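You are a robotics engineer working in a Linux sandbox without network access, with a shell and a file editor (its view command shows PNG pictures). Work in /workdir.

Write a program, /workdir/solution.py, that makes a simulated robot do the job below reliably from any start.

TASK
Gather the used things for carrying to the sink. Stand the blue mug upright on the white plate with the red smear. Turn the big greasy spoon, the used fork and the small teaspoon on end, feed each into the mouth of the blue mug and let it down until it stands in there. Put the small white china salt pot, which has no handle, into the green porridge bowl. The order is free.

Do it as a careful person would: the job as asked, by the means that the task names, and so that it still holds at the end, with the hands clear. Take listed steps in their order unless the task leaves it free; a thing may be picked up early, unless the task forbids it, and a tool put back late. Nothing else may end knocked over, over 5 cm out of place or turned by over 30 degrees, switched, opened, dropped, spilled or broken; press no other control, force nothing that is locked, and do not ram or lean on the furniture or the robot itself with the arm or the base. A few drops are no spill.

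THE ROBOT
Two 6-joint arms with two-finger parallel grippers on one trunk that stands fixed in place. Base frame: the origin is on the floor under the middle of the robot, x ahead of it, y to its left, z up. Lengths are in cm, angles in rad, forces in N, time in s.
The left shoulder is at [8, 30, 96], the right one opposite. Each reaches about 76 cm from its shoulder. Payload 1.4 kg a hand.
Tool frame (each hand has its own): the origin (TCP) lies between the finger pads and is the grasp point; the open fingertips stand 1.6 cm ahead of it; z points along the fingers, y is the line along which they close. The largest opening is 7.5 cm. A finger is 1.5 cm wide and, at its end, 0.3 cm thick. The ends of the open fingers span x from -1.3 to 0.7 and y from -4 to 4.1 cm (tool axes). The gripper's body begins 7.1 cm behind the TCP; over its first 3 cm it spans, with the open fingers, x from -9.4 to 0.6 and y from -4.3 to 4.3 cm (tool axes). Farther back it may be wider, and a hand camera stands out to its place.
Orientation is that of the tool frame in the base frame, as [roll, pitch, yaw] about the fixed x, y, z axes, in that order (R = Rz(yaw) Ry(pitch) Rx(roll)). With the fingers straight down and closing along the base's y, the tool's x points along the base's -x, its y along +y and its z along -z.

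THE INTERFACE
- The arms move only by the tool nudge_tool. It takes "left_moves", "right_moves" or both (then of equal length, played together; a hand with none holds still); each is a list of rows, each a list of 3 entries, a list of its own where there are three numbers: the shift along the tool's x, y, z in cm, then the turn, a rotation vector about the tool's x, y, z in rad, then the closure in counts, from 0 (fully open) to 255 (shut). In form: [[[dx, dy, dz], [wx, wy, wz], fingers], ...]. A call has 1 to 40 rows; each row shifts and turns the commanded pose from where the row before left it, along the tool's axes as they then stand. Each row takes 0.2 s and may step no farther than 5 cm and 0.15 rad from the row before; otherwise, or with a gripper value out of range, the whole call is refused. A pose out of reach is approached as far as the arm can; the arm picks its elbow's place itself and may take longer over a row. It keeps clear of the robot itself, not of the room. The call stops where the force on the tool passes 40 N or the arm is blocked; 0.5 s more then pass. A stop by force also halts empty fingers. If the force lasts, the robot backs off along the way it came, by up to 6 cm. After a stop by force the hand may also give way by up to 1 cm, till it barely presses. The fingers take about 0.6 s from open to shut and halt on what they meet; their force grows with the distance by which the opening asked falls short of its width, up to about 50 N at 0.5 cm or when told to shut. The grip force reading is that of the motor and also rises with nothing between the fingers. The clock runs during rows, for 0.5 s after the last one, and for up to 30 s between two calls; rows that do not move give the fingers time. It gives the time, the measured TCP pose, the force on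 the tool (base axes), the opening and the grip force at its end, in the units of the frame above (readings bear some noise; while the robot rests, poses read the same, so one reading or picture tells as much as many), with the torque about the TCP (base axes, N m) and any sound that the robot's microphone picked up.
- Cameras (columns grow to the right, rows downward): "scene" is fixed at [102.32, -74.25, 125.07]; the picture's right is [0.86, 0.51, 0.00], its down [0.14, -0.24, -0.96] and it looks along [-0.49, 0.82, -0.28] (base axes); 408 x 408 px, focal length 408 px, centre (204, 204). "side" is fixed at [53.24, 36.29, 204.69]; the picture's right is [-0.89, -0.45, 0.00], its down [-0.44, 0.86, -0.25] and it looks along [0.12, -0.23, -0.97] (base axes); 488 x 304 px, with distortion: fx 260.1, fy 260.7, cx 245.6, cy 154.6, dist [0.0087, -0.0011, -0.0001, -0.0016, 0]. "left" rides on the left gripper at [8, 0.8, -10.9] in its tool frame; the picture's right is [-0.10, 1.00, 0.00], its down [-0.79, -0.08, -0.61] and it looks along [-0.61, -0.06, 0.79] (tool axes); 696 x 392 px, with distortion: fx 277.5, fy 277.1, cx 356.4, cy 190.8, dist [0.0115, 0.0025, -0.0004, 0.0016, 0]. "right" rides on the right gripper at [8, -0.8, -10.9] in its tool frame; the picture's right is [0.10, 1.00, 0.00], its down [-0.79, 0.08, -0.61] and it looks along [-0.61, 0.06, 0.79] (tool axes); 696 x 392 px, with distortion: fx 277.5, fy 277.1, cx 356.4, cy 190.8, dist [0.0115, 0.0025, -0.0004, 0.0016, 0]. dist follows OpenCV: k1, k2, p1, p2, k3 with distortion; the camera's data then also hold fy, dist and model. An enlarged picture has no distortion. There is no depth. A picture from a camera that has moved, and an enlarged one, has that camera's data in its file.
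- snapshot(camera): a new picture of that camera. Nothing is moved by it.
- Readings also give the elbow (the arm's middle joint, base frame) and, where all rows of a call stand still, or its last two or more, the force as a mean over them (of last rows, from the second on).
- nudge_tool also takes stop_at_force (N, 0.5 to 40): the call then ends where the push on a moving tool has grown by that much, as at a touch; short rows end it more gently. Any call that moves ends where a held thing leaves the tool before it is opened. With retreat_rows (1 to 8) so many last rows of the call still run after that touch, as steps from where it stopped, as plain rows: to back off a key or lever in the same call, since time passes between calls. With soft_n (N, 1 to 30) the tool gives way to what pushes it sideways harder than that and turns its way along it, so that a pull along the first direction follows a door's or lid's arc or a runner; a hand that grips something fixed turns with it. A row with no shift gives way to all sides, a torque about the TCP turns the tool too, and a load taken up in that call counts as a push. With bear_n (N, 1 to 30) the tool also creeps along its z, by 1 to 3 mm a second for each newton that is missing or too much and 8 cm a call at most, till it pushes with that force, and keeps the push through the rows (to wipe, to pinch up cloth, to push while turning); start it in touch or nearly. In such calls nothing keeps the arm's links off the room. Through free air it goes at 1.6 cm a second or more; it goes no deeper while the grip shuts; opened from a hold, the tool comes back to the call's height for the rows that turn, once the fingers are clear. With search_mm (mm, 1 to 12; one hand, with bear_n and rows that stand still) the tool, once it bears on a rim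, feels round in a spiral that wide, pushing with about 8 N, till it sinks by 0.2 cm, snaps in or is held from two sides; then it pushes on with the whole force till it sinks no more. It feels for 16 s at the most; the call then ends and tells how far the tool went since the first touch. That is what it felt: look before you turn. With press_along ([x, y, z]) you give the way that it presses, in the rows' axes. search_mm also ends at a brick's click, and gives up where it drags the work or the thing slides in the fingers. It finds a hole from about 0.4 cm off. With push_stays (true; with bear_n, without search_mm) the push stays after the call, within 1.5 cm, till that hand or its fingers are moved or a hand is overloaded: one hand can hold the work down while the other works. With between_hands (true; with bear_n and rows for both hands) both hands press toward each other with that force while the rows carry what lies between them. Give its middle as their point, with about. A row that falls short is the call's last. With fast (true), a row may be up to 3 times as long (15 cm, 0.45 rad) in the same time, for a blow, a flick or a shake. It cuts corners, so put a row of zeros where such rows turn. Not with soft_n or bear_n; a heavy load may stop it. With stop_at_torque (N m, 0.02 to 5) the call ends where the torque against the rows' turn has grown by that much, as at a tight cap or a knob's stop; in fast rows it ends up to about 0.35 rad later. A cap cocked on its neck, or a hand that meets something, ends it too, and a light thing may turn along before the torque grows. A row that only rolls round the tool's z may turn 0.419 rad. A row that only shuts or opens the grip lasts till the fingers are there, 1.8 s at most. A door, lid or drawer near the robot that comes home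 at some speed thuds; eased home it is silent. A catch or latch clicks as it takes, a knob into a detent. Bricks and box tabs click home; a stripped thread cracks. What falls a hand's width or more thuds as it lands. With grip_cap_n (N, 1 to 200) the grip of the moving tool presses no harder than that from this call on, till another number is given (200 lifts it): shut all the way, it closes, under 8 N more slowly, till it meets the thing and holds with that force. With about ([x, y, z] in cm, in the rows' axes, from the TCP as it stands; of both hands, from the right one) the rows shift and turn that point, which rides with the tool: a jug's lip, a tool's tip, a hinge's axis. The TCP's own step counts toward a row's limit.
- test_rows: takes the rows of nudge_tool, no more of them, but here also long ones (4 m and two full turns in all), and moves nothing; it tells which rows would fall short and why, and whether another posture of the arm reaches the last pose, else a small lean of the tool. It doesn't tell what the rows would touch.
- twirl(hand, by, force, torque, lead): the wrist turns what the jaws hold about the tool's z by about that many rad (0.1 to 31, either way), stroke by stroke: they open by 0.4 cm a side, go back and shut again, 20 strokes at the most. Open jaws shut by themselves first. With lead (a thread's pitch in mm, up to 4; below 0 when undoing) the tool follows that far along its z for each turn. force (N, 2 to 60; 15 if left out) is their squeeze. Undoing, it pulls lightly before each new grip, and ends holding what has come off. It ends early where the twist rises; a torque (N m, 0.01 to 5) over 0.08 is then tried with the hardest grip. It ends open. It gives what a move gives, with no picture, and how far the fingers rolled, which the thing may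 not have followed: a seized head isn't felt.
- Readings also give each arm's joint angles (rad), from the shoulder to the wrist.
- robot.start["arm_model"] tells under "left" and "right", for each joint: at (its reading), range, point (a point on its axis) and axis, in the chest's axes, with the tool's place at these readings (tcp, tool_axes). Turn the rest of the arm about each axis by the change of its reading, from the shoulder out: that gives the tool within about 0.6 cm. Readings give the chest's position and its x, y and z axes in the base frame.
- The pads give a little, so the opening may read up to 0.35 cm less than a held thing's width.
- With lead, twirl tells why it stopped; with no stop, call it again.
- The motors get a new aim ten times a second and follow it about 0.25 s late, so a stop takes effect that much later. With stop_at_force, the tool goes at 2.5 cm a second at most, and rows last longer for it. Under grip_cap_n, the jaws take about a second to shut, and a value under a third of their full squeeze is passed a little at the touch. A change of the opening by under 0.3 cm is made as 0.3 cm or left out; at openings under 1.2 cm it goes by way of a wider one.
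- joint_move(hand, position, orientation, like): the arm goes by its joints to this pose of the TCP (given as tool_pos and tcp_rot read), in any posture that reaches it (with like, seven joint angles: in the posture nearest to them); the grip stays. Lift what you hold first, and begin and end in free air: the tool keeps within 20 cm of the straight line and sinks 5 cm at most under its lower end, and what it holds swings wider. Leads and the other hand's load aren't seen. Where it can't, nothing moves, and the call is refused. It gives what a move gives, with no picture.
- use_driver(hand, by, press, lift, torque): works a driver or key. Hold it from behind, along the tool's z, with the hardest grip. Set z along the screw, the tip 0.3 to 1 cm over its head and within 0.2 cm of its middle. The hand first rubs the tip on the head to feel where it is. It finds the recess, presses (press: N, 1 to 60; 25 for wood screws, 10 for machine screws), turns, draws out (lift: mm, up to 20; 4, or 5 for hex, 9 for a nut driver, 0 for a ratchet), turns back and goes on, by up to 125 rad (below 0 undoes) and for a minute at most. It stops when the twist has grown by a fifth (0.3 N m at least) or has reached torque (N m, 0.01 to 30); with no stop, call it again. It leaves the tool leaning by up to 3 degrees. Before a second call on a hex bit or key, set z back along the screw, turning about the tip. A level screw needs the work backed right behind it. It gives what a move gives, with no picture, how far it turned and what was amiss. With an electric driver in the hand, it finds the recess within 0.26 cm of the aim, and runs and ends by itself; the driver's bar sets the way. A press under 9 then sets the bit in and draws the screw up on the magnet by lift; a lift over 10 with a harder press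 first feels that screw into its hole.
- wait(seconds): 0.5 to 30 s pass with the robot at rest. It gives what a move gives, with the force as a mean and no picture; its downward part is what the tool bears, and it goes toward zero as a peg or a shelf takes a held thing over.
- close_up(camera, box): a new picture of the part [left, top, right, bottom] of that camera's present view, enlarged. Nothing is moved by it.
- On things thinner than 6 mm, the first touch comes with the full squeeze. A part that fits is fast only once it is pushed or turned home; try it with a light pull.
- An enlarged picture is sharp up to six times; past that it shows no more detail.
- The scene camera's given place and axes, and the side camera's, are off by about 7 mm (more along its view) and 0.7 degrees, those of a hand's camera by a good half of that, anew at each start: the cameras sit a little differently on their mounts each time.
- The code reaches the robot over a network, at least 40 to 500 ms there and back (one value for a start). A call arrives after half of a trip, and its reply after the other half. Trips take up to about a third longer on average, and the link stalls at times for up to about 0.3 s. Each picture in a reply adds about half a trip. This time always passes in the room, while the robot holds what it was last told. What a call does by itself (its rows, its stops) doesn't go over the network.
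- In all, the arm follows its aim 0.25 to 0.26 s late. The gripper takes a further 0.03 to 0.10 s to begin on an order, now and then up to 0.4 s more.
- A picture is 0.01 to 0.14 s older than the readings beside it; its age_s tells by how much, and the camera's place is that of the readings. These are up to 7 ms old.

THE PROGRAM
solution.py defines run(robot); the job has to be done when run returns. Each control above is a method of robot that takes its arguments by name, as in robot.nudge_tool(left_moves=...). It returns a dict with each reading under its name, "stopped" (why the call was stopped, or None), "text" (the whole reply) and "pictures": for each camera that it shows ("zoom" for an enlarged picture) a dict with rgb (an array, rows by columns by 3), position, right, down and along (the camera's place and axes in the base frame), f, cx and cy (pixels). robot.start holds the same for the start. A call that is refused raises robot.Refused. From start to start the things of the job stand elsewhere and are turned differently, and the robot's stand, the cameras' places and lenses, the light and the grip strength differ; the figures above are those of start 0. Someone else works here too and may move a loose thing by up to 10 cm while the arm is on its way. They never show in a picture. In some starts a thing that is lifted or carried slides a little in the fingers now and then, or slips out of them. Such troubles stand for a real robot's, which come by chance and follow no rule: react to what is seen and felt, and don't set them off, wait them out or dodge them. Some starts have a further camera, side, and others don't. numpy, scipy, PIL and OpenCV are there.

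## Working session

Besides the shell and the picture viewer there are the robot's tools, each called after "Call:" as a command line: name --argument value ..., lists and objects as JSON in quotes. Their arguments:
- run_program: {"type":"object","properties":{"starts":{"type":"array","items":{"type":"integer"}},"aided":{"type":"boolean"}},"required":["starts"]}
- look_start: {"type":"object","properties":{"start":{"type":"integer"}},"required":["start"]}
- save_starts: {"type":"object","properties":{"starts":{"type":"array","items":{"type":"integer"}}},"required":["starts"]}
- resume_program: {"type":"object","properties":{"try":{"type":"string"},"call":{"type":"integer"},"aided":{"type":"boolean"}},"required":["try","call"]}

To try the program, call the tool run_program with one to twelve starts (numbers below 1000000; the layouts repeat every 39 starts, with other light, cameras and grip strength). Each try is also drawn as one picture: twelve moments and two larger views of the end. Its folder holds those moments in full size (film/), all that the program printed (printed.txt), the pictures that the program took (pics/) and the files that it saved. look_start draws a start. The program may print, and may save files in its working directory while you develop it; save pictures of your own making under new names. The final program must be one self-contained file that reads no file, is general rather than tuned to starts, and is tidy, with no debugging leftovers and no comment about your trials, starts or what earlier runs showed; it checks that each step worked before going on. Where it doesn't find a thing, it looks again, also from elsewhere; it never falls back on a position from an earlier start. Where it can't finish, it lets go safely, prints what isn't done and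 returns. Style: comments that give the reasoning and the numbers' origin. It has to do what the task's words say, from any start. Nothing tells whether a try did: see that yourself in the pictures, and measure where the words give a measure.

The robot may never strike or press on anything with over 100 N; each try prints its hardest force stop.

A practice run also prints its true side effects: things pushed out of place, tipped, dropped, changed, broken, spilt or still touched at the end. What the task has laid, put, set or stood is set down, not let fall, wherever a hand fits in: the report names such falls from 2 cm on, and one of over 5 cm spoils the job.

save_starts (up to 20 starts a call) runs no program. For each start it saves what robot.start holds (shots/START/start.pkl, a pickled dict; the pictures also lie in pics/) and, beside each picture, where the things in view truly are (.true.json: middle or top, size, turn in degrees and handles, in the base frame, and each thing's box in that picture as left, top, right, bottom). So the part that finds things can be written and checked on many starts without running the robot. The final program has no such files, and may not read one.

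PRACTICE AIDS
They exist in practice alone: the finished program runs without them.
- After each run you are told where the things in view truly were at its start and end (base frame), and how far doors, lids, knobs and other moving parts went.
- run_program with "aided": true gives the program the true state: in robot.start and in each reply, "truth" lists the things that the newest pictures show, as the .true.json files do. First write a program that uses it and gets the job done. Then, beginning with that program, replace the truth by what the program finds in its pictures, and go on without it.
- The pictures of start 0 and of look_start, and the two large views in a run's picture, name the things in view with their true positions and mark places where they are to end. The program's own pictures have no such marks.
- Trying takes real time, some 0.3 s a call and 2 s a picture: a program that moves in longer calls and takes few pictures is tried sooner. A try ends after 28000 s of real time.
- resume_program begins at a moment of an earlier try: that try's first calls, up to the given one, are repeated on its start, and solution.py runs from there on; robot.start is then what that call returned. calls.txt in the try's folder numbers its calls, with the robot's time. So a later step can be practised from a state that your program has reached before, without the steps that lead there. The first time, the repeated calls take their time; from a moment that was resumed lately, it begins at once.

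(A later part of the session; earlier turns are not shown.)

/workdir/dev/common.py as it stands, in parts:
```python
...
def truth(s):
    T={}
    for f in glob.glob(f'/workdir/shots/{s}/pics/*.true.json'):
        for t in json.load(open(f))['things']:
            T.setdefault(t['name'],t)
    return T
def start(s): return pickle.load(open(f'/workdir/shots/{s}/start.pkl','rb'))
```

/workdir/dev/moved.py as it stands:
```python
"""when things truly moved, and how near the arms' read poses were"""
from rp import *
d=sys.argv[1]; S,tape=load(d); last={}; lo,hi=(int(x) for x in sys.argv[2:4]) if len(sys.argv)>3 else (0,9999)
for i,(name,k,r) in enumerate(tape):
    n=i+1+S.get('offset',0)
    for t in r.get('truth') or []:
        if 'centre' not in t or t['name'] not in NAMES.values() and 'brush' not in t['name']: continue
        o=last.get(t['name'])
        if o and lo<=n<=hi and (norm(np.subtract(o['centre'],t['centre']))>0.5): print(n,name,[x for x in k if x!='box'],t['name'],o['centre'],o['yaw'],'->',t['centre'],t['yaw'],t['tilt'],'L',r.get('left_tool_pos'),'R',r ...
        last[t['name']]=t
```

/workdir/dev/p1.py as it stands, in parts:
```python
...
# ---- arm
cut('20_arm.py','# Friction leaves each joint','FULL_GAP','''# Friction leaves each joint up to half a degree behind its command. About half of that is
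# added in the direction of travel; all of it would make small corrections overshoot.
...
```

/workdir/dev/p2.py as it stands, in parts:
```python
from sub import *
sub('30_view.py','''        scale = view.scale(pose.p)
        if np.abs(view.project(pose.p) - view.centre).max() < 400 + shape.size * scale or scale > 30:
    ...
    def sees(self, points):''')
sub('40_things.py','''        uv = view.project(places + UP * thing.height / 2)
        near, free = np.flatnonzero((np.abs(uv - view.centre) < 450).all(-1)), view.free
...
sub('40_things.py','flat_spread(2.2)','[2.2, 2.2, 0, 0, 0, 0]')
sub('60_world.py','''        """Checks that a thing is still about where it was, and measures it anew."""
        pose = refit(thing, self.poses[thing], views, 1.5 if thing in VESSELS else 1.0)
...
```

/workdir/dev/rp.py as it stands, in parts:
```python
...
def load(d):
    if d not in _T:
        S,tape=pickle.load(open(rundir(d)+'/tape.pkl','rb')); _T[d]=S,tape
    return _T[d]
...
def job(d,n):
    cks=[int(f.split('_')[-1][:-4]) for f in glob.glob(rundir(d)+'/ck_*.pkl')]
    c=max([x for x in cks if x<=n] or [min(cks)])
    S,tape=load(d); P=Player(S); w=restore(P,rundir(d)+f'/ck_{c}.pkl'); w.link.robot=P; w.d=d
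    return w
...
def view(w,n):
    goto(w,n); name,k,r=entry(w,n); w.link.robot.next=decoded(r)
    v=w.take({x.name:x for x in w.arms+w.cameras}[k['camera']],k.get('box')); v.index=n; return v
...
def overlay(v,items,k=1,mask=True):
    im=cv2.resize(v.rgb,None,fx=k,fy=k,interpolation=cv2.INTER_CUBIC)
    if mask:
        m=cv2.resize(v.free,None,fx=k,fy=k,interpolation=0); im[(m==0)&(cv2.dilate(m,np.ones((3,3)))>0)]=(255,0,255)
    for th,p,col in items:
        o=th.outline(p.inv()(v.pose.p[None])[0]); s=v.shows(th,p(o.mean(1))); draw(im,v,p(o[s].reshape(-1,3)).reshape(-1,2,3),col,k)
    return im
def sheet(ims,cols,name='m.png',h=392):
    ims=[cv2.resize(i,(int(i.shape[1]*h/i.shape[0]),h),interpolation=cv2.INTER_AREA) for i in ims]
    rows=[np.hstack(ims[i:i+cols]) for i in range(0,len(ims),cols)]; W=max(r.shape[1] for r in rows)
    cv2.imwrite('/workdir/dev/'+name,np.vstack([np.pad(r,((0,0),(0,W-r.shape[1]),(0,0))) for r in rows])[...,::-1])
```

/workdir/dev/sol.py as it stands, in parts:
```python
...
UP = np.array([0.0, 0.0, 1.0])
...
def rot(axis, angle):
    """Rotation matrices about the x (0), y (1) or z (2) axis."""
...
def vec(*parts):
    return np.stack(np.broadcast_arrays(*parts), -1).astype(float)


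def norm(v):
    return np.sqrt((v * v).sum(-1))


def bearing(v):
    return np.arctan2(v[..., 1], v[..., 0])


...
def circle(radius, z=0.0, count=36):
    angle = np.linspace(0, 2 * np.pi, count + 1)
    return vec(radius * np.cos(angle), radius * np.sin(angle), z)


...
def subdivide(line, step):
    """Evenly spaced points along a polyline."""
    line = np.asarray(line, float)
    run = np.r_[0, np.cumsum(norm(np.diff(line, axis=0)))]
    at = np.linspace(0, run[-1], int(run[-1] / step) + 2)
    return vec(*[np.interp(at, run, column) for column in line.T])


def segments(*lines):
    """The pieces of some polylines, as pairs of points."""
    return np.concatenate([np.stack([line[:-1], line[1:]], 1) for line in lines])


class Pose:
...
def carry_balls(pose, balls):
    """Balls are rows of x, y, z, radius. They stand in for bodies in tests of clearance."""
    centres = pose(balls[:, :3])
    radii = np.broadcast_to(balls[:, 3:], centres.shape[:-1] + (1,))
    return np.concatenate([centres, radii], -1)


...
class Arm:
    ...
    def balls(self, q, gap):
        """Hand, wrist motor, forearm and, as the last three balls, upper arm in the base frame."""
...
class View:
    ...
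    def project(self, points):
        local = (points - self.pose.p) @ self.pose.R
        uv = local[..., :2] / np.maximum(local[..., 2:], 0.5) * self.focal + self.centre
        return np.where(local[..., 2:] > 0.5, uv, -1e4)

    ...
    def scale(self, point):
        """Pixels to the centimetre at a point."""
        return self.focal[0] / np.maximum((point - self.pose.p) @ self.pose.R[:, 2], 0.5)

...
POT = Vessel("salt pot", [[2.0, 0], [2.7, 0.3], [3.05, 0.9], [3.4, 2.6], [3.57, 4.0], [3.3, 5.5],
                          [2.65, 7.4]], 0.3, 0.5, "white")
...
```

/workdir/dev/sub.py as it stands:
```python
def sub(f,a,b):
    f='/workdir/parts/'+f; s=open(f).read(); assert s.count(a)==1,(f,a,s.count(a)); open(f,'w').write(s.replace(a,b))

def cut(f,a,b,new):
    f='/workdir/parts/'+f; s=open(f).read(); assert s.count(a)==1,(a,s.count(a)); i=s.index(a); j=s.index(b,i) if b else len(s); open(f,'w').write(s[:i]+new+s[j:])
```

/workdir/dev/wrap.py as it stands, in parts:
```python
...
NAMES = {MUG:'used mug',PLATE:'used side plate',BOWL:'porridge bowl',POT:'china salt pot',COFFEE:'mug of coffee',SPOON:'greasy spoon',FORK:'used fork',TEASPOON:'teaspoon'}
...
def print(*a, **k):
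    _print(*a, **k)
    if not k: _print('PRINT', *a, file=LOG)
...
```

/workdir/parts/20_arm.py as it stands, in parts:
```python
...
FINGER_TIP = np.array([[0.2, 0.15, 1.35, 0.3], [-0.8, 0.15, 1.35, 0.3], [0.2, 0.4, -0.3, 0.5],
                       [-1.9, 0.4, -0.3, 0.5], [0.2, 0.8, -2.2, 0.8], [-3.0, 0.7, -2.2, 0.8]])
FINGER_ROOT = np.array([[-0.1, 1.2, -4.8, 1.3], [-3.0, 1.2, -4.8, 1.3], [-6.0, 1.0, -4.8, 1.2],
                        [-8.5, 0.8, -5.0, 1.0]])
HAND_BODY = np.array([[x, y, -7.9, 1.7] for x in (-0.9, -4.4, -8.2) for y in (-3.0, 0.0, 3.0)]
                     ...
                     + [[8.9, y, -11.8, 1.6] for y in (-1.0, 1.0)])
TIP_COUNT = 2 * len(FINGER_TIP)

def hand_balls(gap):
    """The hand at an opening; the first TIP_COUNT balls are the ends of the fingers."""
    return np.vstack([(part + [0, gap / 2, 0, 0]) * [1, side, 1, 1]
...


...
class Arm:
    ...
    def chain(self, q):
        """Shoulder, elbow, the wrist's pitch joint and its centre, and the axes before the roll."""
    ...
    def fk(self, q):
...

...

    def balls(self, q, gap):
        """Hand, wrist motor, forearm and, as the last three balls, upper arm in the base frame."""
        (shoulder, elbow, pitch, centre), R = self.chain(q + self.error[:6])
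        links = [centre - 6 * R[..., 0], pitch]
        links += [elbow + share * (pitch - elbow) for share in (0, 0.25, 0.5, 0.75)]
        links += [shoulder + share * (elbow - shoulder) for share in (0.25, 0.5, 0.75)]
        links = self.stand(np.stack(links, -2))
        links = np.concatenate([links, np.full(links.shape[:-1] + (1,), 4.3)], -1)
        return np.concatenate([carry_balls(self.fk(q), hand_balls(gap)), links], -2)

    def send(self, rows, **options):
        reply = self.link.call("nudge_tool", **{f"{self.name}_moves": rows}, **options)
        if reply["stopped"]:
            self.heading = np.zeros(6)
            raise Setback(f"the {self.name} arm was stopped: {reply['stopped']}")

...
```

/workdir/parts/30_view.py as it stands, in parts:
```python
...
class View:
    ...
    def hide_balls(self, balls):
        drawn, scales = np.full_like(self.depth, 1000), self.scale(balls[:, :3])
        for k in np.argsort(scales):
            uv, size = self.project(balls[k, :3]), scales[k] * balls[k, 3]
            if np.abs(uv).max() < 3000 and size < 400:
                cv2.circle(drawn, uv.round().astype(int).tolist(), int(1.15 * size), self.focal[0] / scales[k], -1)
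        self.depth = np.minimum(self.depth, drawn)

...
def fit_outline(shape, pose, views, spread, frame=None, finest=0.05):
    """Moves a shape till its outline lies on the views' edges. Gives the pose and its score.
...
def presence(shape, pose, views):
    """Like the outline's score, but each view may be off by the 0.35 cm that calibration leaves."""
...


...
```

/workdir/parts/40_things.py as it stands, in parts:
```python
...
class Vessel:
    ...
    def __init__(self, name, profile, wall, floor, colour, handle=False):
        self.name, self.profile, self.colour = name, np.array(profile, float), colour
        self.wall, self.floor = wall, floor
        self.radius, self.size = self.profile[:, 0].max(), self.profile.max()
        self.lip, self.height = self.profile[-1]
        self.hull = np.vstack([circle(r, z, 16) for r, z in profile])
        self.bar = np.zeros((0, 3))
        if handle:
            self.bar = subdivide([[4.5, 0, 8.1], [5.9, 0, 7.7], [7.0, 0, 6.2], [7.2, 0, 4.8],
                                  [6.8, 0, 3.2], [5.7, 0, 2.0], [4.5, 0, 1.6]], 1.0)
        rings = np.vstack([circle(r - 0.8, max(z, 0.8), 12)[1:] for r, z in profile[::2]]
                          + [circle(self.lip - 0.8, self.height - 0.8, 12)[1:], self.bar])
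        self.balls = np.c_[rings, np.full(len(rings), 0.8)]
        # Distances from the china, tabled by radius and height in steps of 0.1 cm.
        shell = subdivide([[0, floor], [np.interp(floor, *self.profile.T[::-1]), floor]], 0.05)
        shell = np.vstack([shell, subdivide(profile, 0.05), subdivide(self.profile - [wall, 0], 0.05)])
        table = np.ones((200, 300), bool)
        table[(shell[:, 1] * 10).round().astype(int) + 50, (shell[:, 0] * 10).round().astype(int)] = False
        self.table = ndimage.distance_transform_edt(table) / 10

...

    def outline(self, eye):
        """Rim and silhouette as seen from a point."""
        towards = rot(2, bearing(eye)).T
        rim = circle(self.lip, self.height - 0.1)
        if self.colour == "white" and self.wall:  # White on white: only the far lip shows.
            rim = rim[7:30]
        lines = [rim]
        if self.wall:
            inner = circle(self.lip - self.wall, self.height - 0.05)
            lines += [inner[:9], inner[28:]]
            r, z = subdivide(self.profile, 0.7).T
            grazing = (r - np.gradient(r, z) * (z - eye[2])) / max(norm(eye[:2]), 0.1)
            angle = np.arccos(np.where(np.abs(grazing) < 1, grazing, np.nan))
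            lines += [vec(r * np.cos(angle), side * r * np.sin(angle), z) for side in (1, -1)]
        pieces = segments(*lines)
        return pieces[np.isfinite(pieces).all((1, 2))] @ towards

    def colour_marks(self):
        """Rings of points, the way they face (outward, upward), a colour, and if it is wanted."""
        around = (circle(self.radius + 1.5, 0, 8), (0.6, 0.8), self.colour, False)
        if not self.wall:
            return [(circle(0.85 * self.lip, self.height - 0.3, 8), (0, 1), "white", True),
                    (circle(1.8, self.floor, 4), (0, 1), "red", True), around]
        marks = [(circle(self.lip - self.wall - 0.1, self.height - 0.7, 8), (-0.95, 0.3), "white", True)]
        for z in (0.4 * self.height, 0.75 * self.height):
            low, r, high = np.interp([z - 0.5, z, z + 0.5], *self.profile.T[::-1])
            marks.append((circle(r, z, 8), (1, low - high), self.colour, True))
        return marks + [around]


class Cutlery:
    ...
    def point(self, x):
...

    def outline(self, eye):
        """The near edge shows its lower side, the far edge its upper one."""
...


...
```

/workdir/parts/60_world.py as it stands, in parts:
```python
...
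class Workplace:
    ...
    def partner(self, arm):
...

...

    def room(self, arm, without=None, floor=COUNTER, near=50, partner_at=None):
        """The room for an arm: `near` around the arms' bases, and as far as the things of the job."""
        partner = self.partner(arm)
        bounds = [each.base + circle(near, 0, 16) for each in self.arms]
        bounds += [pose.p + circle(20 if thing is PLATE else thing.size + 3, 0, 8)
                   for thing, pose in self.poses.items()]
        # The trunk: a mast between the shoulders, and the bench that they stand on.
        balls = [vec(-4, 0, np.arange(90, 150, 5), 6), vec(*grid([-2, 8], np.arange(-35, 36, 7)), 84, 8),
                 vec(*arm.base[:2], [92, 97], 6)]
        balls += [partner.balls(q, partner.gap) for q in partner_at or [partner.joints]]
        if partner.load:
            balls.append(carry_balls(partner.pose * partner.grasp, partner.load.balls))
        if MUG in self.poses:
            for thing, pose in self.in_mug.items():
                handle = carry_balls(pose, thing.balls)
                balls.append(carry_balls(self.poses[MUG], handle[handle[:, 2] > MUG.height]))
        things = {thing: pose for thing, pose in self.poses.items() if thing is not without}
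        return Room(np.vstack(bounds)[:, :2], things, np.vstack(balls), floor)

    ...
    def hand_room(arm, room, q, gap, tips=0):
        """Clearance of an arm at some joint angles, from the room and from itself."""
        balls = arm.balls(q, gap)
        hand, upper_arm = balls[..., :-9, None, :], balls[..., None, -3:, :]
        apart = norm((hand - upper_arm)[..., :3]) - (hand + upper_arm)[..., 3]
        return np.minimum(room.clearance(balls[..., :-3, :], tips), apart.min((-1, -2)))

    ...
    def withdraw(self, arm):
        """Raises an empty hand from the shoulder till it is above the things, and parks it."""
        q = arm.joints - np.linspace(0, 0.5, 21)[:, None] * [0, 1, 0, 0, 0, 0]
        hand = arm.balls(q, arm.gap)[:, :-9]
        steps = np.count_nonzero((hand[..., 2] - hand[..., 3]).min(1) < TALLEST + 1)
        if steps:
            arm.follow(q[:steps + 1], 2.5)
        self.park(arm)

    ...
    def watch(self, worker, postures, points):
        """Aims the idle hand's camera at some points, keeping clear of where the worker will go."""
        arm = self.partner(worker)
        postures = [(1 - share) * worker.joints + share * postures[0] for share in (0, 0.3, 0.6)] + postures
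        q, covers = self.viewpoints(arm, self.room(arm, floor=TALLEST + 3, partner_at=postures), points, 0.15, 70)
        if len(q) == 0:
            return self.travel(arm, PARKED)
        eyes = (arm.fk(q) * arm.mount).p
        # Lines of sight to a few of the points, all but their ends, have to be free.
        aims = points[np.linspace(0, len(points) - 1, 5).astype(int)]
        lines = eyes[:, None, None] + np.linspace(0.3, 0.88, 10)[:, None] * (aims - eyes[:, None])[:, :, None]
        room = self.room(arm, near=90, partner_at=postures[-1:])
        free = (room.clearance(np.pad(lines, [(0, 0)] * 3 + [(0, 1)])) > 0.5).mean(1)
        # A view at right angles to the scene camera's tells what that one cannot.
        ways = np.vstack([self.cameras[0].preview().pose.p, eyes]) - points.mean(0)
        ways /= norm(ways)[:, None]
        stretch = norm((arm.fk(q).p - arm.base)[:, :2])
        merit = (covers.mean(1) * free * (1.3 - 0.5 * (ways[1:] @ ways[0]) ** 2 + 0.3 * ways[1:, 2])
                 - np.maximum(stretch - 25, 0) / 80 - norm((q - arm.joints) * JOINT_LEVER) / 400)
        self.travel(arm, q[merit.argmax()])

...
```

View /workdir/dev/m.png

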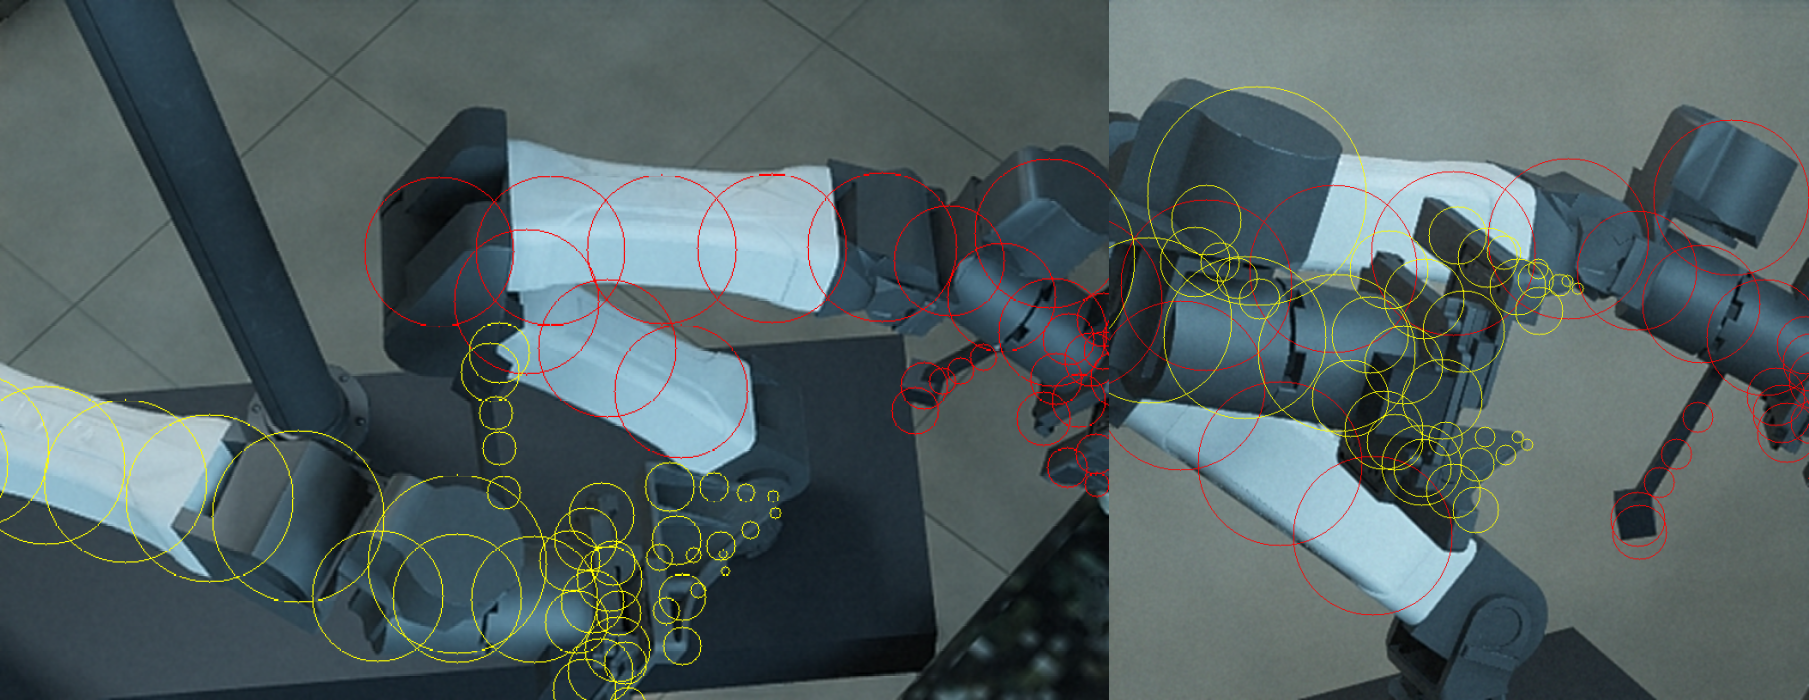

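```bash
cd /workdir && dev/lg 012_start49 1 42 settle; echo; dev/lg 012_start50 1 999 settle | grep -n -B3 -A8 'SETBACK' | cut -c1-190 | head -30; cd dev; python3 moved.py 012_start50 80 130 | cut -c1-200 | head
```

```text
 presence plate [46.39 6.77 90.00 y0 t0.0] 0.22 sc:0.20 si:0.02 ERR [-0.9 -0. 0. ] y-171.0 t0
 presence plate [48.19 6.36 90.00 y0 t0.0] 0.63 ERR [ 0.9 -0.4 0. ] y-171.0 t0
 presence blue mug [67.34 -26.36 90.00 y108 t0.0] 0.54 ERR [ 1. -0.7 0. ] y110.0 t0
 presence green bowl [71.31 40.25 90.00 y0 t0.0] 0.47 ERR [ 0.9 -0.2 0. ] y144.0 t0
 presence salt pot [46.29 50.88 90.00 y0 t0.0] 0.69 ERR [ 0.8 -0. 0. ] y-58.0 t0
 presence yellow mug [75.66 22.67 90.00 y-116 t0.0] 0.56 ERR [ 0.8 -0.5 0. ] y-120.0 t0
 presence teaspoon [56.58 -14.85 90.00 y-91 t0.0] 0.63 ERR [ 0.8 -0.6 0. ] y-92.0 t0
 presence fork [55.03 29.37 90.00 y-90 t0.0] 0.57 ERR [ 0.7 -0.1 0. ] y-90.0 t0
 presence big spoon [47.08 -16.95 90.00 y93 t0.0] 0.59 ERR [ 0.6 -0.4 0. ] y94.0 t0
0-46 survey() {plate:[48.19 6.36 90.00 y0 t0.0] blue mug:[67.34 -26.36 90.00 y108 t0.0] green bowl:[71.31 40.25 90.00 y0 t0.0] salt pot:[46.29 50.88 90.00 y0 t0.0] yellow mug:[75.66 22.67 90.00 y-116 
46-46 plan_grasp(salt pot) -> (left BellyHold [45.84 50.15 96.20 y-122 t113.9]) 
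 presence salt pot [46.31 50.69 90.30 y0 t0.0] 0.34 sc:0.50 si:0.42 le:0.35 ri:0.16 ERR [ 0.8 -0.2 0.3] y-58.0 t0
 presence salt pot [47.33 51.66 93.91 y-3 t19.9] 0.27 sc:0.04 si:0.50 le:0.25 ri:0.00 ERR [1.3 0. 1.1] y-60.0 t2
 63-63 measure_load grasp p[ 3.75 -0.56 4.29] r[ 67. -120. -30.] gap 6.27
 63-63 plan_homing(left) 2.57 [71.07 40.28 91.84 y-53 t15.1]) 
 presence green bowl [71.35 40.13 90.25 y0 t0.0] 0.37 sc:0.37 si:0.54 le:0.58 ri:0.19 ERR [ 0.9 -0.4 0.3] y144.0 t0
 presence salt pot [71.54 40.16 99.36 y-53 t17.8] 0.16 sc:0.01 si:0.17 le:0.17 ri:0.22 ERR [ 1.7 -0.7 1.1] y-111.0 t5
 presence salt pot [69.86 40.83 98.36 y-43 t7.5] 0.2 sc:0.25 si:0.20 le:0.13 ri:0.27 ERR [ 1. -0.3 0.2] y-111.0 t5
 72 measure_load SETBACK the salt pot cannot be made out in the hand
63 put_in(left) SETBACK the salt pot cannot be made out in the hand
PRINT Setback: the salt pot cannot be made out in the hand.
72-73 recover() 
 73-73 plan_homing(left) 2.57 [71.25 40.06 91.85 y-49 t15.2]) 
 presence green bowl [70.91 39.40 90.06 y0 t0.0] 0.29 sc:0.27 si:0.30 le:0.12 ri:0.37 ERR [ 0.5 -1.1 0.1] y144.0 t0
 presence salt pot [70.86 40.16 98.77 y-50 t14.9] 0.17 sc:0.14 si:0.00 le:0.18 ri:0.16 ERR [ 1.3 -0.6 1. ] y-108.0 t4
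 presence salt pot [70.02 40.43 97.79 y-49 t5.0] 0.21 sc:0.22 si:0.22 le:0.14 ri:0.30 ERR [ 1.2 -0.3 0.2] y-108.0 t4
 81 measure_load SETBACK the salt pot cannot be made out in the hand
73 put_in(left) SETBACK the salt pot cannot be made out in the hand
PRINT Setback: the salt pot cannot be made out in the hand.
81-82 recover() 

89- 261-262 touch_down(2 0.73) at [55.50 5.83 103.29 y11 t86.2] gap 0.72
90- 258-264 set_down(right [56.12 5.78 98.29 y-178 t79.1] 7.00 3.50) -> [56.21 6.00 98.69 y173 t80.5] gap 2.82
91- presence blue mug [56.07 5.38 90.94 y-128 t0.0] 0.23 sc:0.23 si:0.33 le:0.27 ri:0.16 ERR [-0.8 -0.1 0.3] y-130.0 t0
92:249 put_in(right) SETBACK the blue mug is not where it was
93-PRINT Setback: the blue mug is not where it was.
94-268-268 recover() 
95- 268-269 withdraw(left) 
96- 269-271 withdraw(right) 
97- presence blue mug [56.13 5.48 90.90 y-128 t0.0] 0.42 ERR [-0.7 -0. 0.2] y-130.0 t0
98-268-285 seek(blue mug) 
99-BROUGHT blue mug True t 573.4 TRUE [55.7, 4.0, 95.4] y-130.0 t0 ('fork', '[57.87 4.16 100.24 y164 t78.5]', 'ERR [-1.3 1.6 1.1] y142.0 t61') ('big spoon', '[58.10 5.45 99.86 y178 t67.9]', 
100-285-285 withdraw(left) 
82 nudge_tool ['left_moves', 'bear_n', 'press_along'] china salt pot [74.2, 36.5, 95.9] 138.0 -> [74.7, 36.6, 94.6] 138.0 2 L [73.33, 36.78, 99.3] R [42.01, 5.56, 118.15]
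101 nudge_tool ['right_moves'] used mug [66.4, -28.0, 94.8] -176.0 -> [65.0, -28.1, 96.7] -176.0 4 L [35.68, 11.69, 113.67] R [67.01, -24.19, 100.7]
102 nudge_tool ['right_moves'] used mug [65.0, -28.1, 96.7] -176.0 -> [66.1, -28.0, 98.2] -176.0 1 L [35.67, 11.68, 113.68] R [67.94, -24.24, 102.32]
108 nudge_tool ['right_moves'] used mug [66.1, -28.0, 98.2] -176.0 -> [55.4, 2.3, 97.9] -131.0 1 L [22.16, 14.19, 120.66] R [54.09, 6.36, 102.14]
109 nudge_tool ['right_moves'] used mug [55.4, 2.3, 97.9] -131.0 -> [55.6, 3.2, 99.0] -131.0 2 L [22.16, 14.19, 120.65] R [54.29, 7.05, 103.4]
114 nudge_tool ['right_moves'] used mug [55.6, 3.2, 99.0] -131.0 -> [55.5, 3.7, 99.0] -130.0 2 L [22.16, 14.18, 120.64] R [54.08, 7.55, 103.3]
115 nudge_tool ['right_moves'] used mug [55.5, 3.7, 99.0] -130.0 -> [55.5, 3.7, 96.9] -130.0 1 L [22.16, 14.18, 120.63] R [54.14, 7.65, 101.26]
116 nudge_tool ['right_moves'] used mug [55.5, 3.7, 96.9] -130.0 -> [55.5, 3.7, 96.3] -130.0 1 L [22.16, 14.18, 120.63] R [54.1, 7.65, 100.67]
119 nudge_tool ['right_moves'] used mug [55.4, 3.7, 96.1] -130.0 -> [55.4, 3.7, 96.7] -130.0 2 L [22.16, 14.18, 120.62] R [53.99, 7.55, 101.1]
120 nudge_tool ['right_moves', 'bear_n', 'press_along'] used mug [55.4, 3.7, 96.7] -130.0 -> [55.5, 3.8, 95.4] -130.0 3 L [22.16, 14.18, 120.62] R [54.11, 7.59, 99.8]
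```

```bash
cd /workdir/dev; cat > t1.py <<'E'
from rp import *
d='012_start49'
S,tape=load(d)
ns=[i+1 for i,(n,k,r) in enumerate(tape) if n in('close_up','snapshot') and i>45][:12]
print(ns)
w=job(d,46); ims=[]
for n in ns:
    v=view(w,n); t=w.truth[NAMES[POT]]; p=Pose(np.array(t['centre'])-3.7*UP)
    ims.append(overlay(v,[(POT,p,(255,0,0))],1,mask=False))
sheet(ims,4,h=300)
for a in w.arms+w.cameras: print(a.name,a.error/a.ERROR_SIZE)
E
python3 t1.py
```

```text
[50, 51, 52, 53, 60, 61, 62, 63, 69, 70, 71, 72]
left [ 0.41  1.59 -0.51 -1.65 -0.04  2.19  1.65  0.05 -0.39  0.64 -0.48 -0.63 -1.7   0.51  0.2   0.26 -1.07 -0.1 ]
right [-0.08  0.31 -1.26  0.04  0.67 -1.36  0.34 -0.94 -1.4   0.8   0.24 -0.02  0.06 -0.18 -0.44 -1.27 -0.15 -0.02]
scene [ 1.47  0.62 -0.45  0.19  1.23 -0.23]
side [ 0.1   0.32 -1.05  0.3   0.4   0.76]
```

View /workdir/dev/m.png

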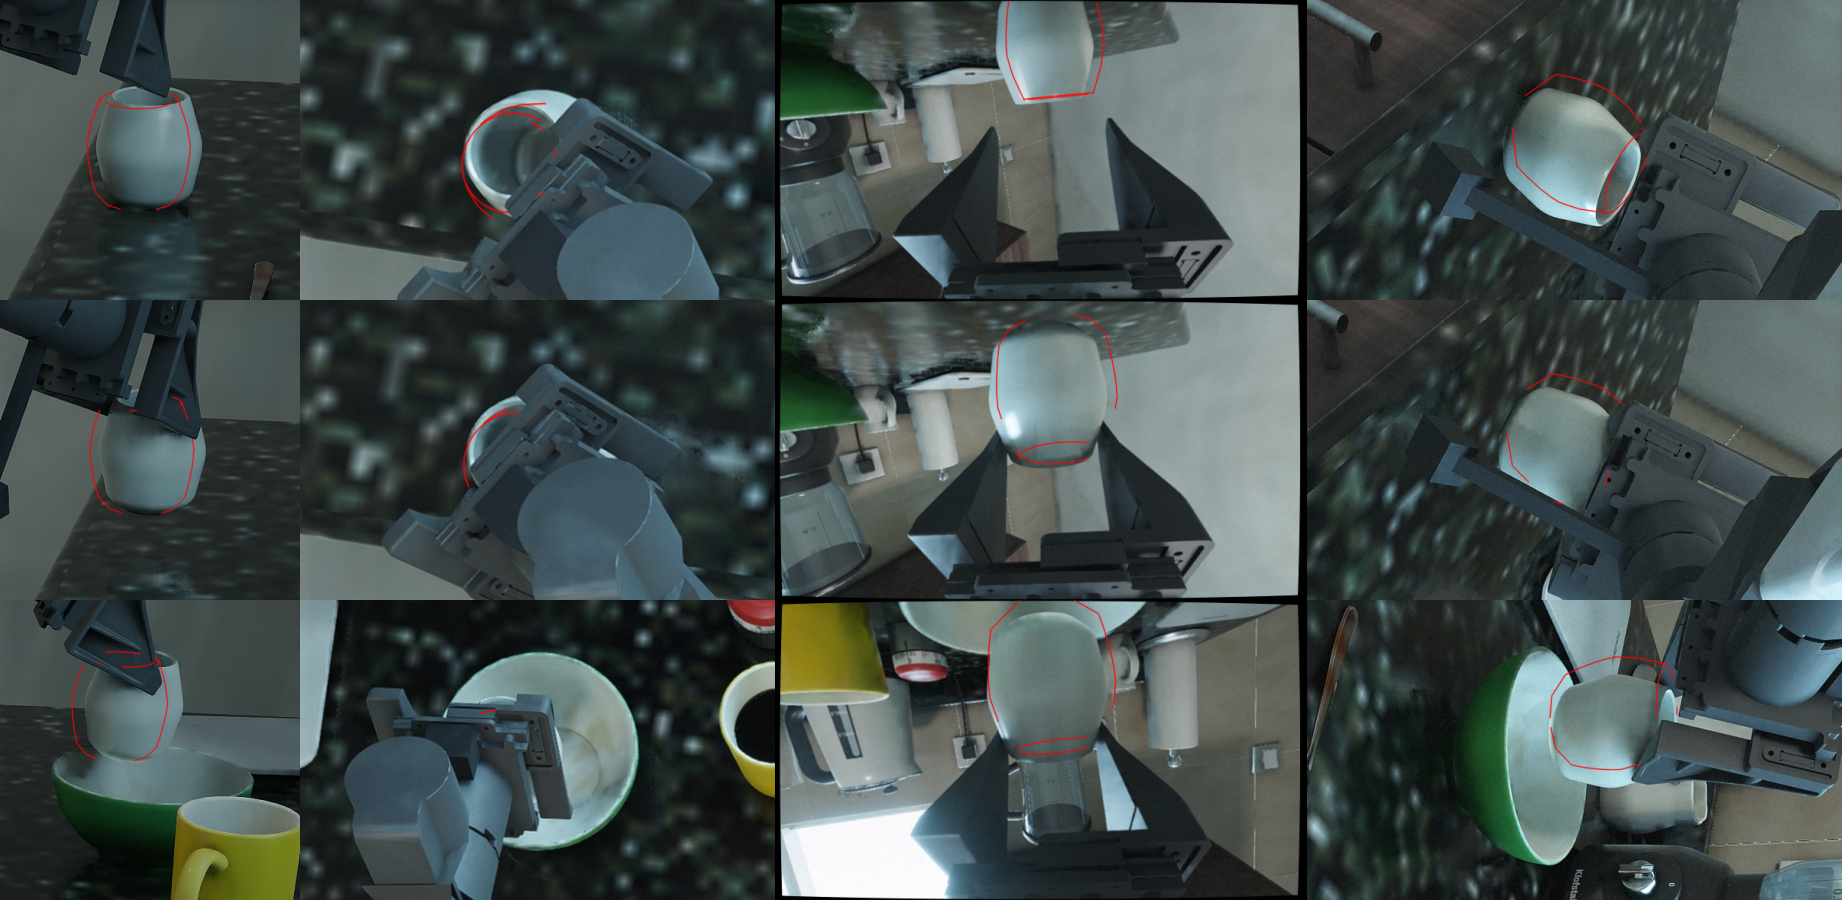

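```bash
cd /workdir/dev; cat > t1.py <<'E'
from rp import *
ims=[]
for d,ns in (('012_start49',(51,70,53)),('012_start51',(63,65,48))):
  w=job(d,46)
  for n in ns:
    v=view(w,n); k=2; im=cv2.resize((255*(v.rgb/255.)**0.7).astype(np.uint8),None,fx=k,fy=k,interpolation=cv2.INTER_CUBIC); a=w.arms[0]
    for b in a.balls(a.joints,a.gap)[:-9]:
        uv=v.project(b[:3])*k
        if abs(uv).max()<3000: cv2.circle(im,uv.astype(int).tolist(),int(k*b[3]*v.scale(b[:3])),(255,0,0),1)
    ims.append(im)
sheet(ims,3,h=400)
E
python3 t1.py
```

```text
(no output)
```

View /workdir/dev/m.png

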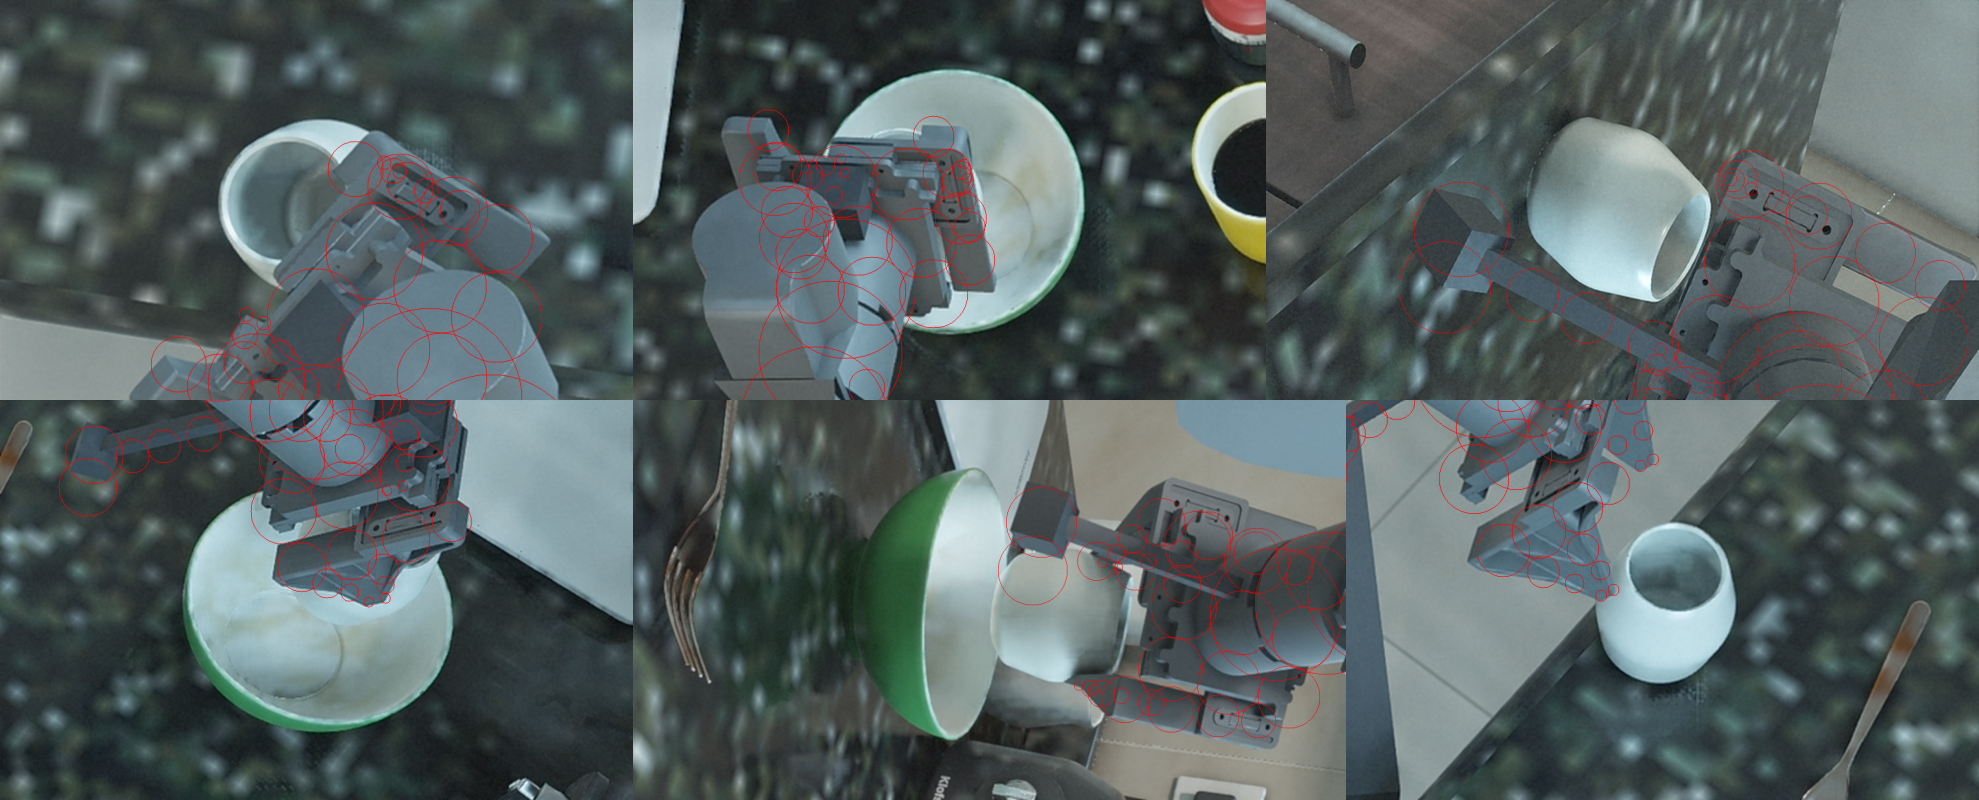

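```bash
cd /workdir; cp -r parts bak/parts_b; cd dev; cat > e.py <<'E'
from sub import *
sub('20_arm.py','''FINGER_ROOT = np.array([[-0.1, 1.2, -4.8, 1.3], [-3.0, 1.2, -4.8, 1.3], [-6.0, 1.0, -4.8, 1.2],
                        [-8.5, 0.8, -5.0, 1.0]])''','''FINGER_ROOT = np.array([[x, 1.3, -5.0, 1.4] for x in (-0.1, -3.0, -5.9, -8.7)])''')
cut('20_arm.py','    def balls(self, q, gap):','    def send(self','''    def balls(self, q, gap):
        """The hand, then LINK_COUNT balls for wrist and forearm, the last three for the upper arm."""
        (shoulder, elbow, pitch, centre), R = self.chain(q + self.error[:6])
        # The forearm is cranked: it leaves the elbow's housing 6 cm off the joint's axis.
        angle = q[..., 1] + q[..., 2]
        crank = elbow + 6 * (rot(2, self.sign * q[..., 0]) @ rot(1, angle))[..., 0] * -1
        links = [centre - 6.5 * R[..., 0], pitch, elbow]
        links += [crank + share * (pitch - crank) for share in (0.1, 0.33, 0.56, 0.78)]
        links += [shoulder + share * (elbow - shoulder) for share in (0.25, 0.5, 0.75)]
        links = self.stand(np.stack(links, -2))
        links = np.concatenate([links, np.full(links.shape[:-1] + (1,), 4.5)], -1)
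        return np.concatenate([carry_balls(self.fk(q), hand_balls(gap)), links], -2)

''')
sub('20_arm.py',"crank = elbow + 6 * (rot(2, self.sign * q[..., 0]) @ rot(1, angle))[..., 0] * -1","crank = elbow - 6 * (rot(2, self.sign * q[..., 0]) @ rot(1, q[..., 1] + q[..., 2]))[..., 0]")
sub('20_arm.py',"        angle = q[..., 1] + q[..., 2]\n","")
sub('20_arm.py',"TIP_COUNT = 2 * len(FINGER_TIP)","TIP_COUNT, LINK_COUNT = 2 * len(FINGER_TIP), 10")
sub('60_world.py',"balls[..., :-9, None, :]","balls[..., :-LINK_COUNT, None, :]")
sub('60_world.py',"arm.balls(q, arm.gap)[:, :-9]","arm.balls(q, arm.gap)[:, :-LINK_COUNT]")
sub('60_world.py',"        balls += [partner.balls(q, partner.gap) for q in partner_at or [partner.joints]]",
"""        # Balls miss the corners of the housings, so the other arm gets a wide berth.
        balls += [partner.balls(q, partner.gap) + [0, 0, 0, berth] for q in partner_at or [partner.joints]]""")
sub('60_world.py',"near=50, partner_at=None):","near=50, partner_at=None, berth=4):")
sub('60_world.py',"room = self.room(arm, near=90, partner_at=postures[-1:])","room = self.room(arm, near=90, partner_at=postures[-1:], berth=0)")
sub('30_view.py',"uv, size = self.project(balls[k, :3]), scales[k] * balls[k, 3]","uv, size = self.project(balls[k, :3]), scales[k] * (1.1 * balls[k, 3] + 0.45)")
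sub('30_view.py',"int(1.15 * size)","int(size)")
cut('40_things.py','    def outline(self, eye):\n        """Rim and','    def colour_marks','''    def outline(self, eye):
        """Silhouette and rim as seen from a point. All of the china is convex."""
        lip = circle(self.lip, self.height - 0.1)
        if not self.wall:  # A plate's foot is hidden in its shadow.
            return segments(lip)
        towards, eye = rot(2, bearing(eye)), vec(norm(eye[:2]), 0, eye[2])
        rays = (self.skin - eye) @ rot(1, np.arctan2(-eye[0], self.height / 2 - eye[2]))
        corners = cv2.convexHull((100 * rays[:, :2] / rays[:, 2:]).astype(np.float32), returnPoints=False)[:, 0]
        lines = [subdivide(self.skin[np.r_[corners, corners[0]]], 0.6)]
        if eye[2] > self.height + 0.1 * eye[0]:  # Seen from above, the near lip stands out too.
            inner = circle(self.lip - self.wall, self.height - 0.05)
            lines += [inner[:9], inner[28:]] + [lip[:8], lip[29:]] * (self.colour != "white")
        return segments(*lines) @ towards.T

''')
sub('40_things.py',"        self.bar = np.zeros((0, 3))\n","        self.skin = np.vstack([circle(r, z, 48) for r, z in profile])\n        self.bar = np.zeros((0, 3))\n")
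E
python3 e.py; ./build.sh exp7.py; cat > t1.py <<'E'
from rp import *
d='012_start49'
S,tape=load(d)
ns=[i+1 for i,(n,k,r) in enumerate(tape) if n in('close_up','snapshot') and i>45][:12]
w=job(d,46); ims=[]
for n in ns:
    v=view(w,n); t=w.truth[NAMES[POT]]; p=Pose(np.array(t['centre'])-3.7*UP)
    p,s=fit_outline(POT,p,[v],[1.5,1.5,1.,0,0,0]); print(n,round(s,2),p.p+3.7*UP-t['centre'],presence(POT,p,[v]))
    ims.append(overlay(v,[(POT,p,(255,0,0))],1,mask=True))
sheet(ims,4,h=300)
E
python3 t1.py; python3 - <<'E'
import pickle,glob
print([int(f.split('/')[-2]) for f in sorted(glob.glob('/workdir/shots/*/start.pkl')) if 'side' not in pickle.load(open(f,'rb'))['pictures']])
E
ls /workdir/runs/*/tape.pkl
```

```text
50 0.51 [0.78 0.12 0.18] 0.5131310224533081
51 0.76 [ 0.69  0.02 -0.03] 0.7553752184427918
52 0.62 [ 0.75 -0.24  0.24] 0.6229546070098877
53 0.55 [ 0.44 -0.88 -0.06] 0.5530379414558411
60 0.42 [ 0.72 -0.44  0.15] 0.41558098793029785
61 0.0 [0. 0. 0.] 0.0
62 0.4 [ 0.58 -0.06  0.15] 0.39763277769088745
63 0.57 [ 0.64 -0.58 -0.14] 0.5716120004653931
69 0.3 [ 1.1  -0.31  0.25] 0.2981109023094177
70 0.0 [0. 0. 0.] 0.0
71 0.31 [ 0.62 -0.27  0.46] 0.31457048654556274
72 0.33 [ 0.22 -1.31  0.43] 0.327382892370224
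[]
/workdir/runs/006_start0/tape.pkl
/workdir/runs/006_start22/tape.pkl
/workdir/runs/006_start26/tape.pkl
/workdir/runs/007_start0/tape.pkl
/workdir/runs/007_start22/tape.pkl
/workdir/runs/007_start26/tape.pkl
/workdir/runs/008_start12/tape.pkl
/workdir/runs/008_start26/tape.pkl
/workdir/runs/008_start38/tape.pkl
/workdir/runs/008_start4/tape.pkl
/workdir/runs/008_start7/tape.pkl
/workdir/runs/009_start26/tape.pkl
/workdir/runs/010_start26/tape.pkl
/workdir/runs/011_start26/tape.pkl
/workdir/runs/011_start4/tape.pkl
/workdir/runs/012_start41/tape.pkl
/workdir/runs/012_start49/tape.pkl
/workdir/runs/012_start50/tape.pkl
/workdir/runs/012_start51/tape.pkl
/workdir/runs/012_start61/tape.pkl
/workdir/runs/012_start77/tape.pkl
```

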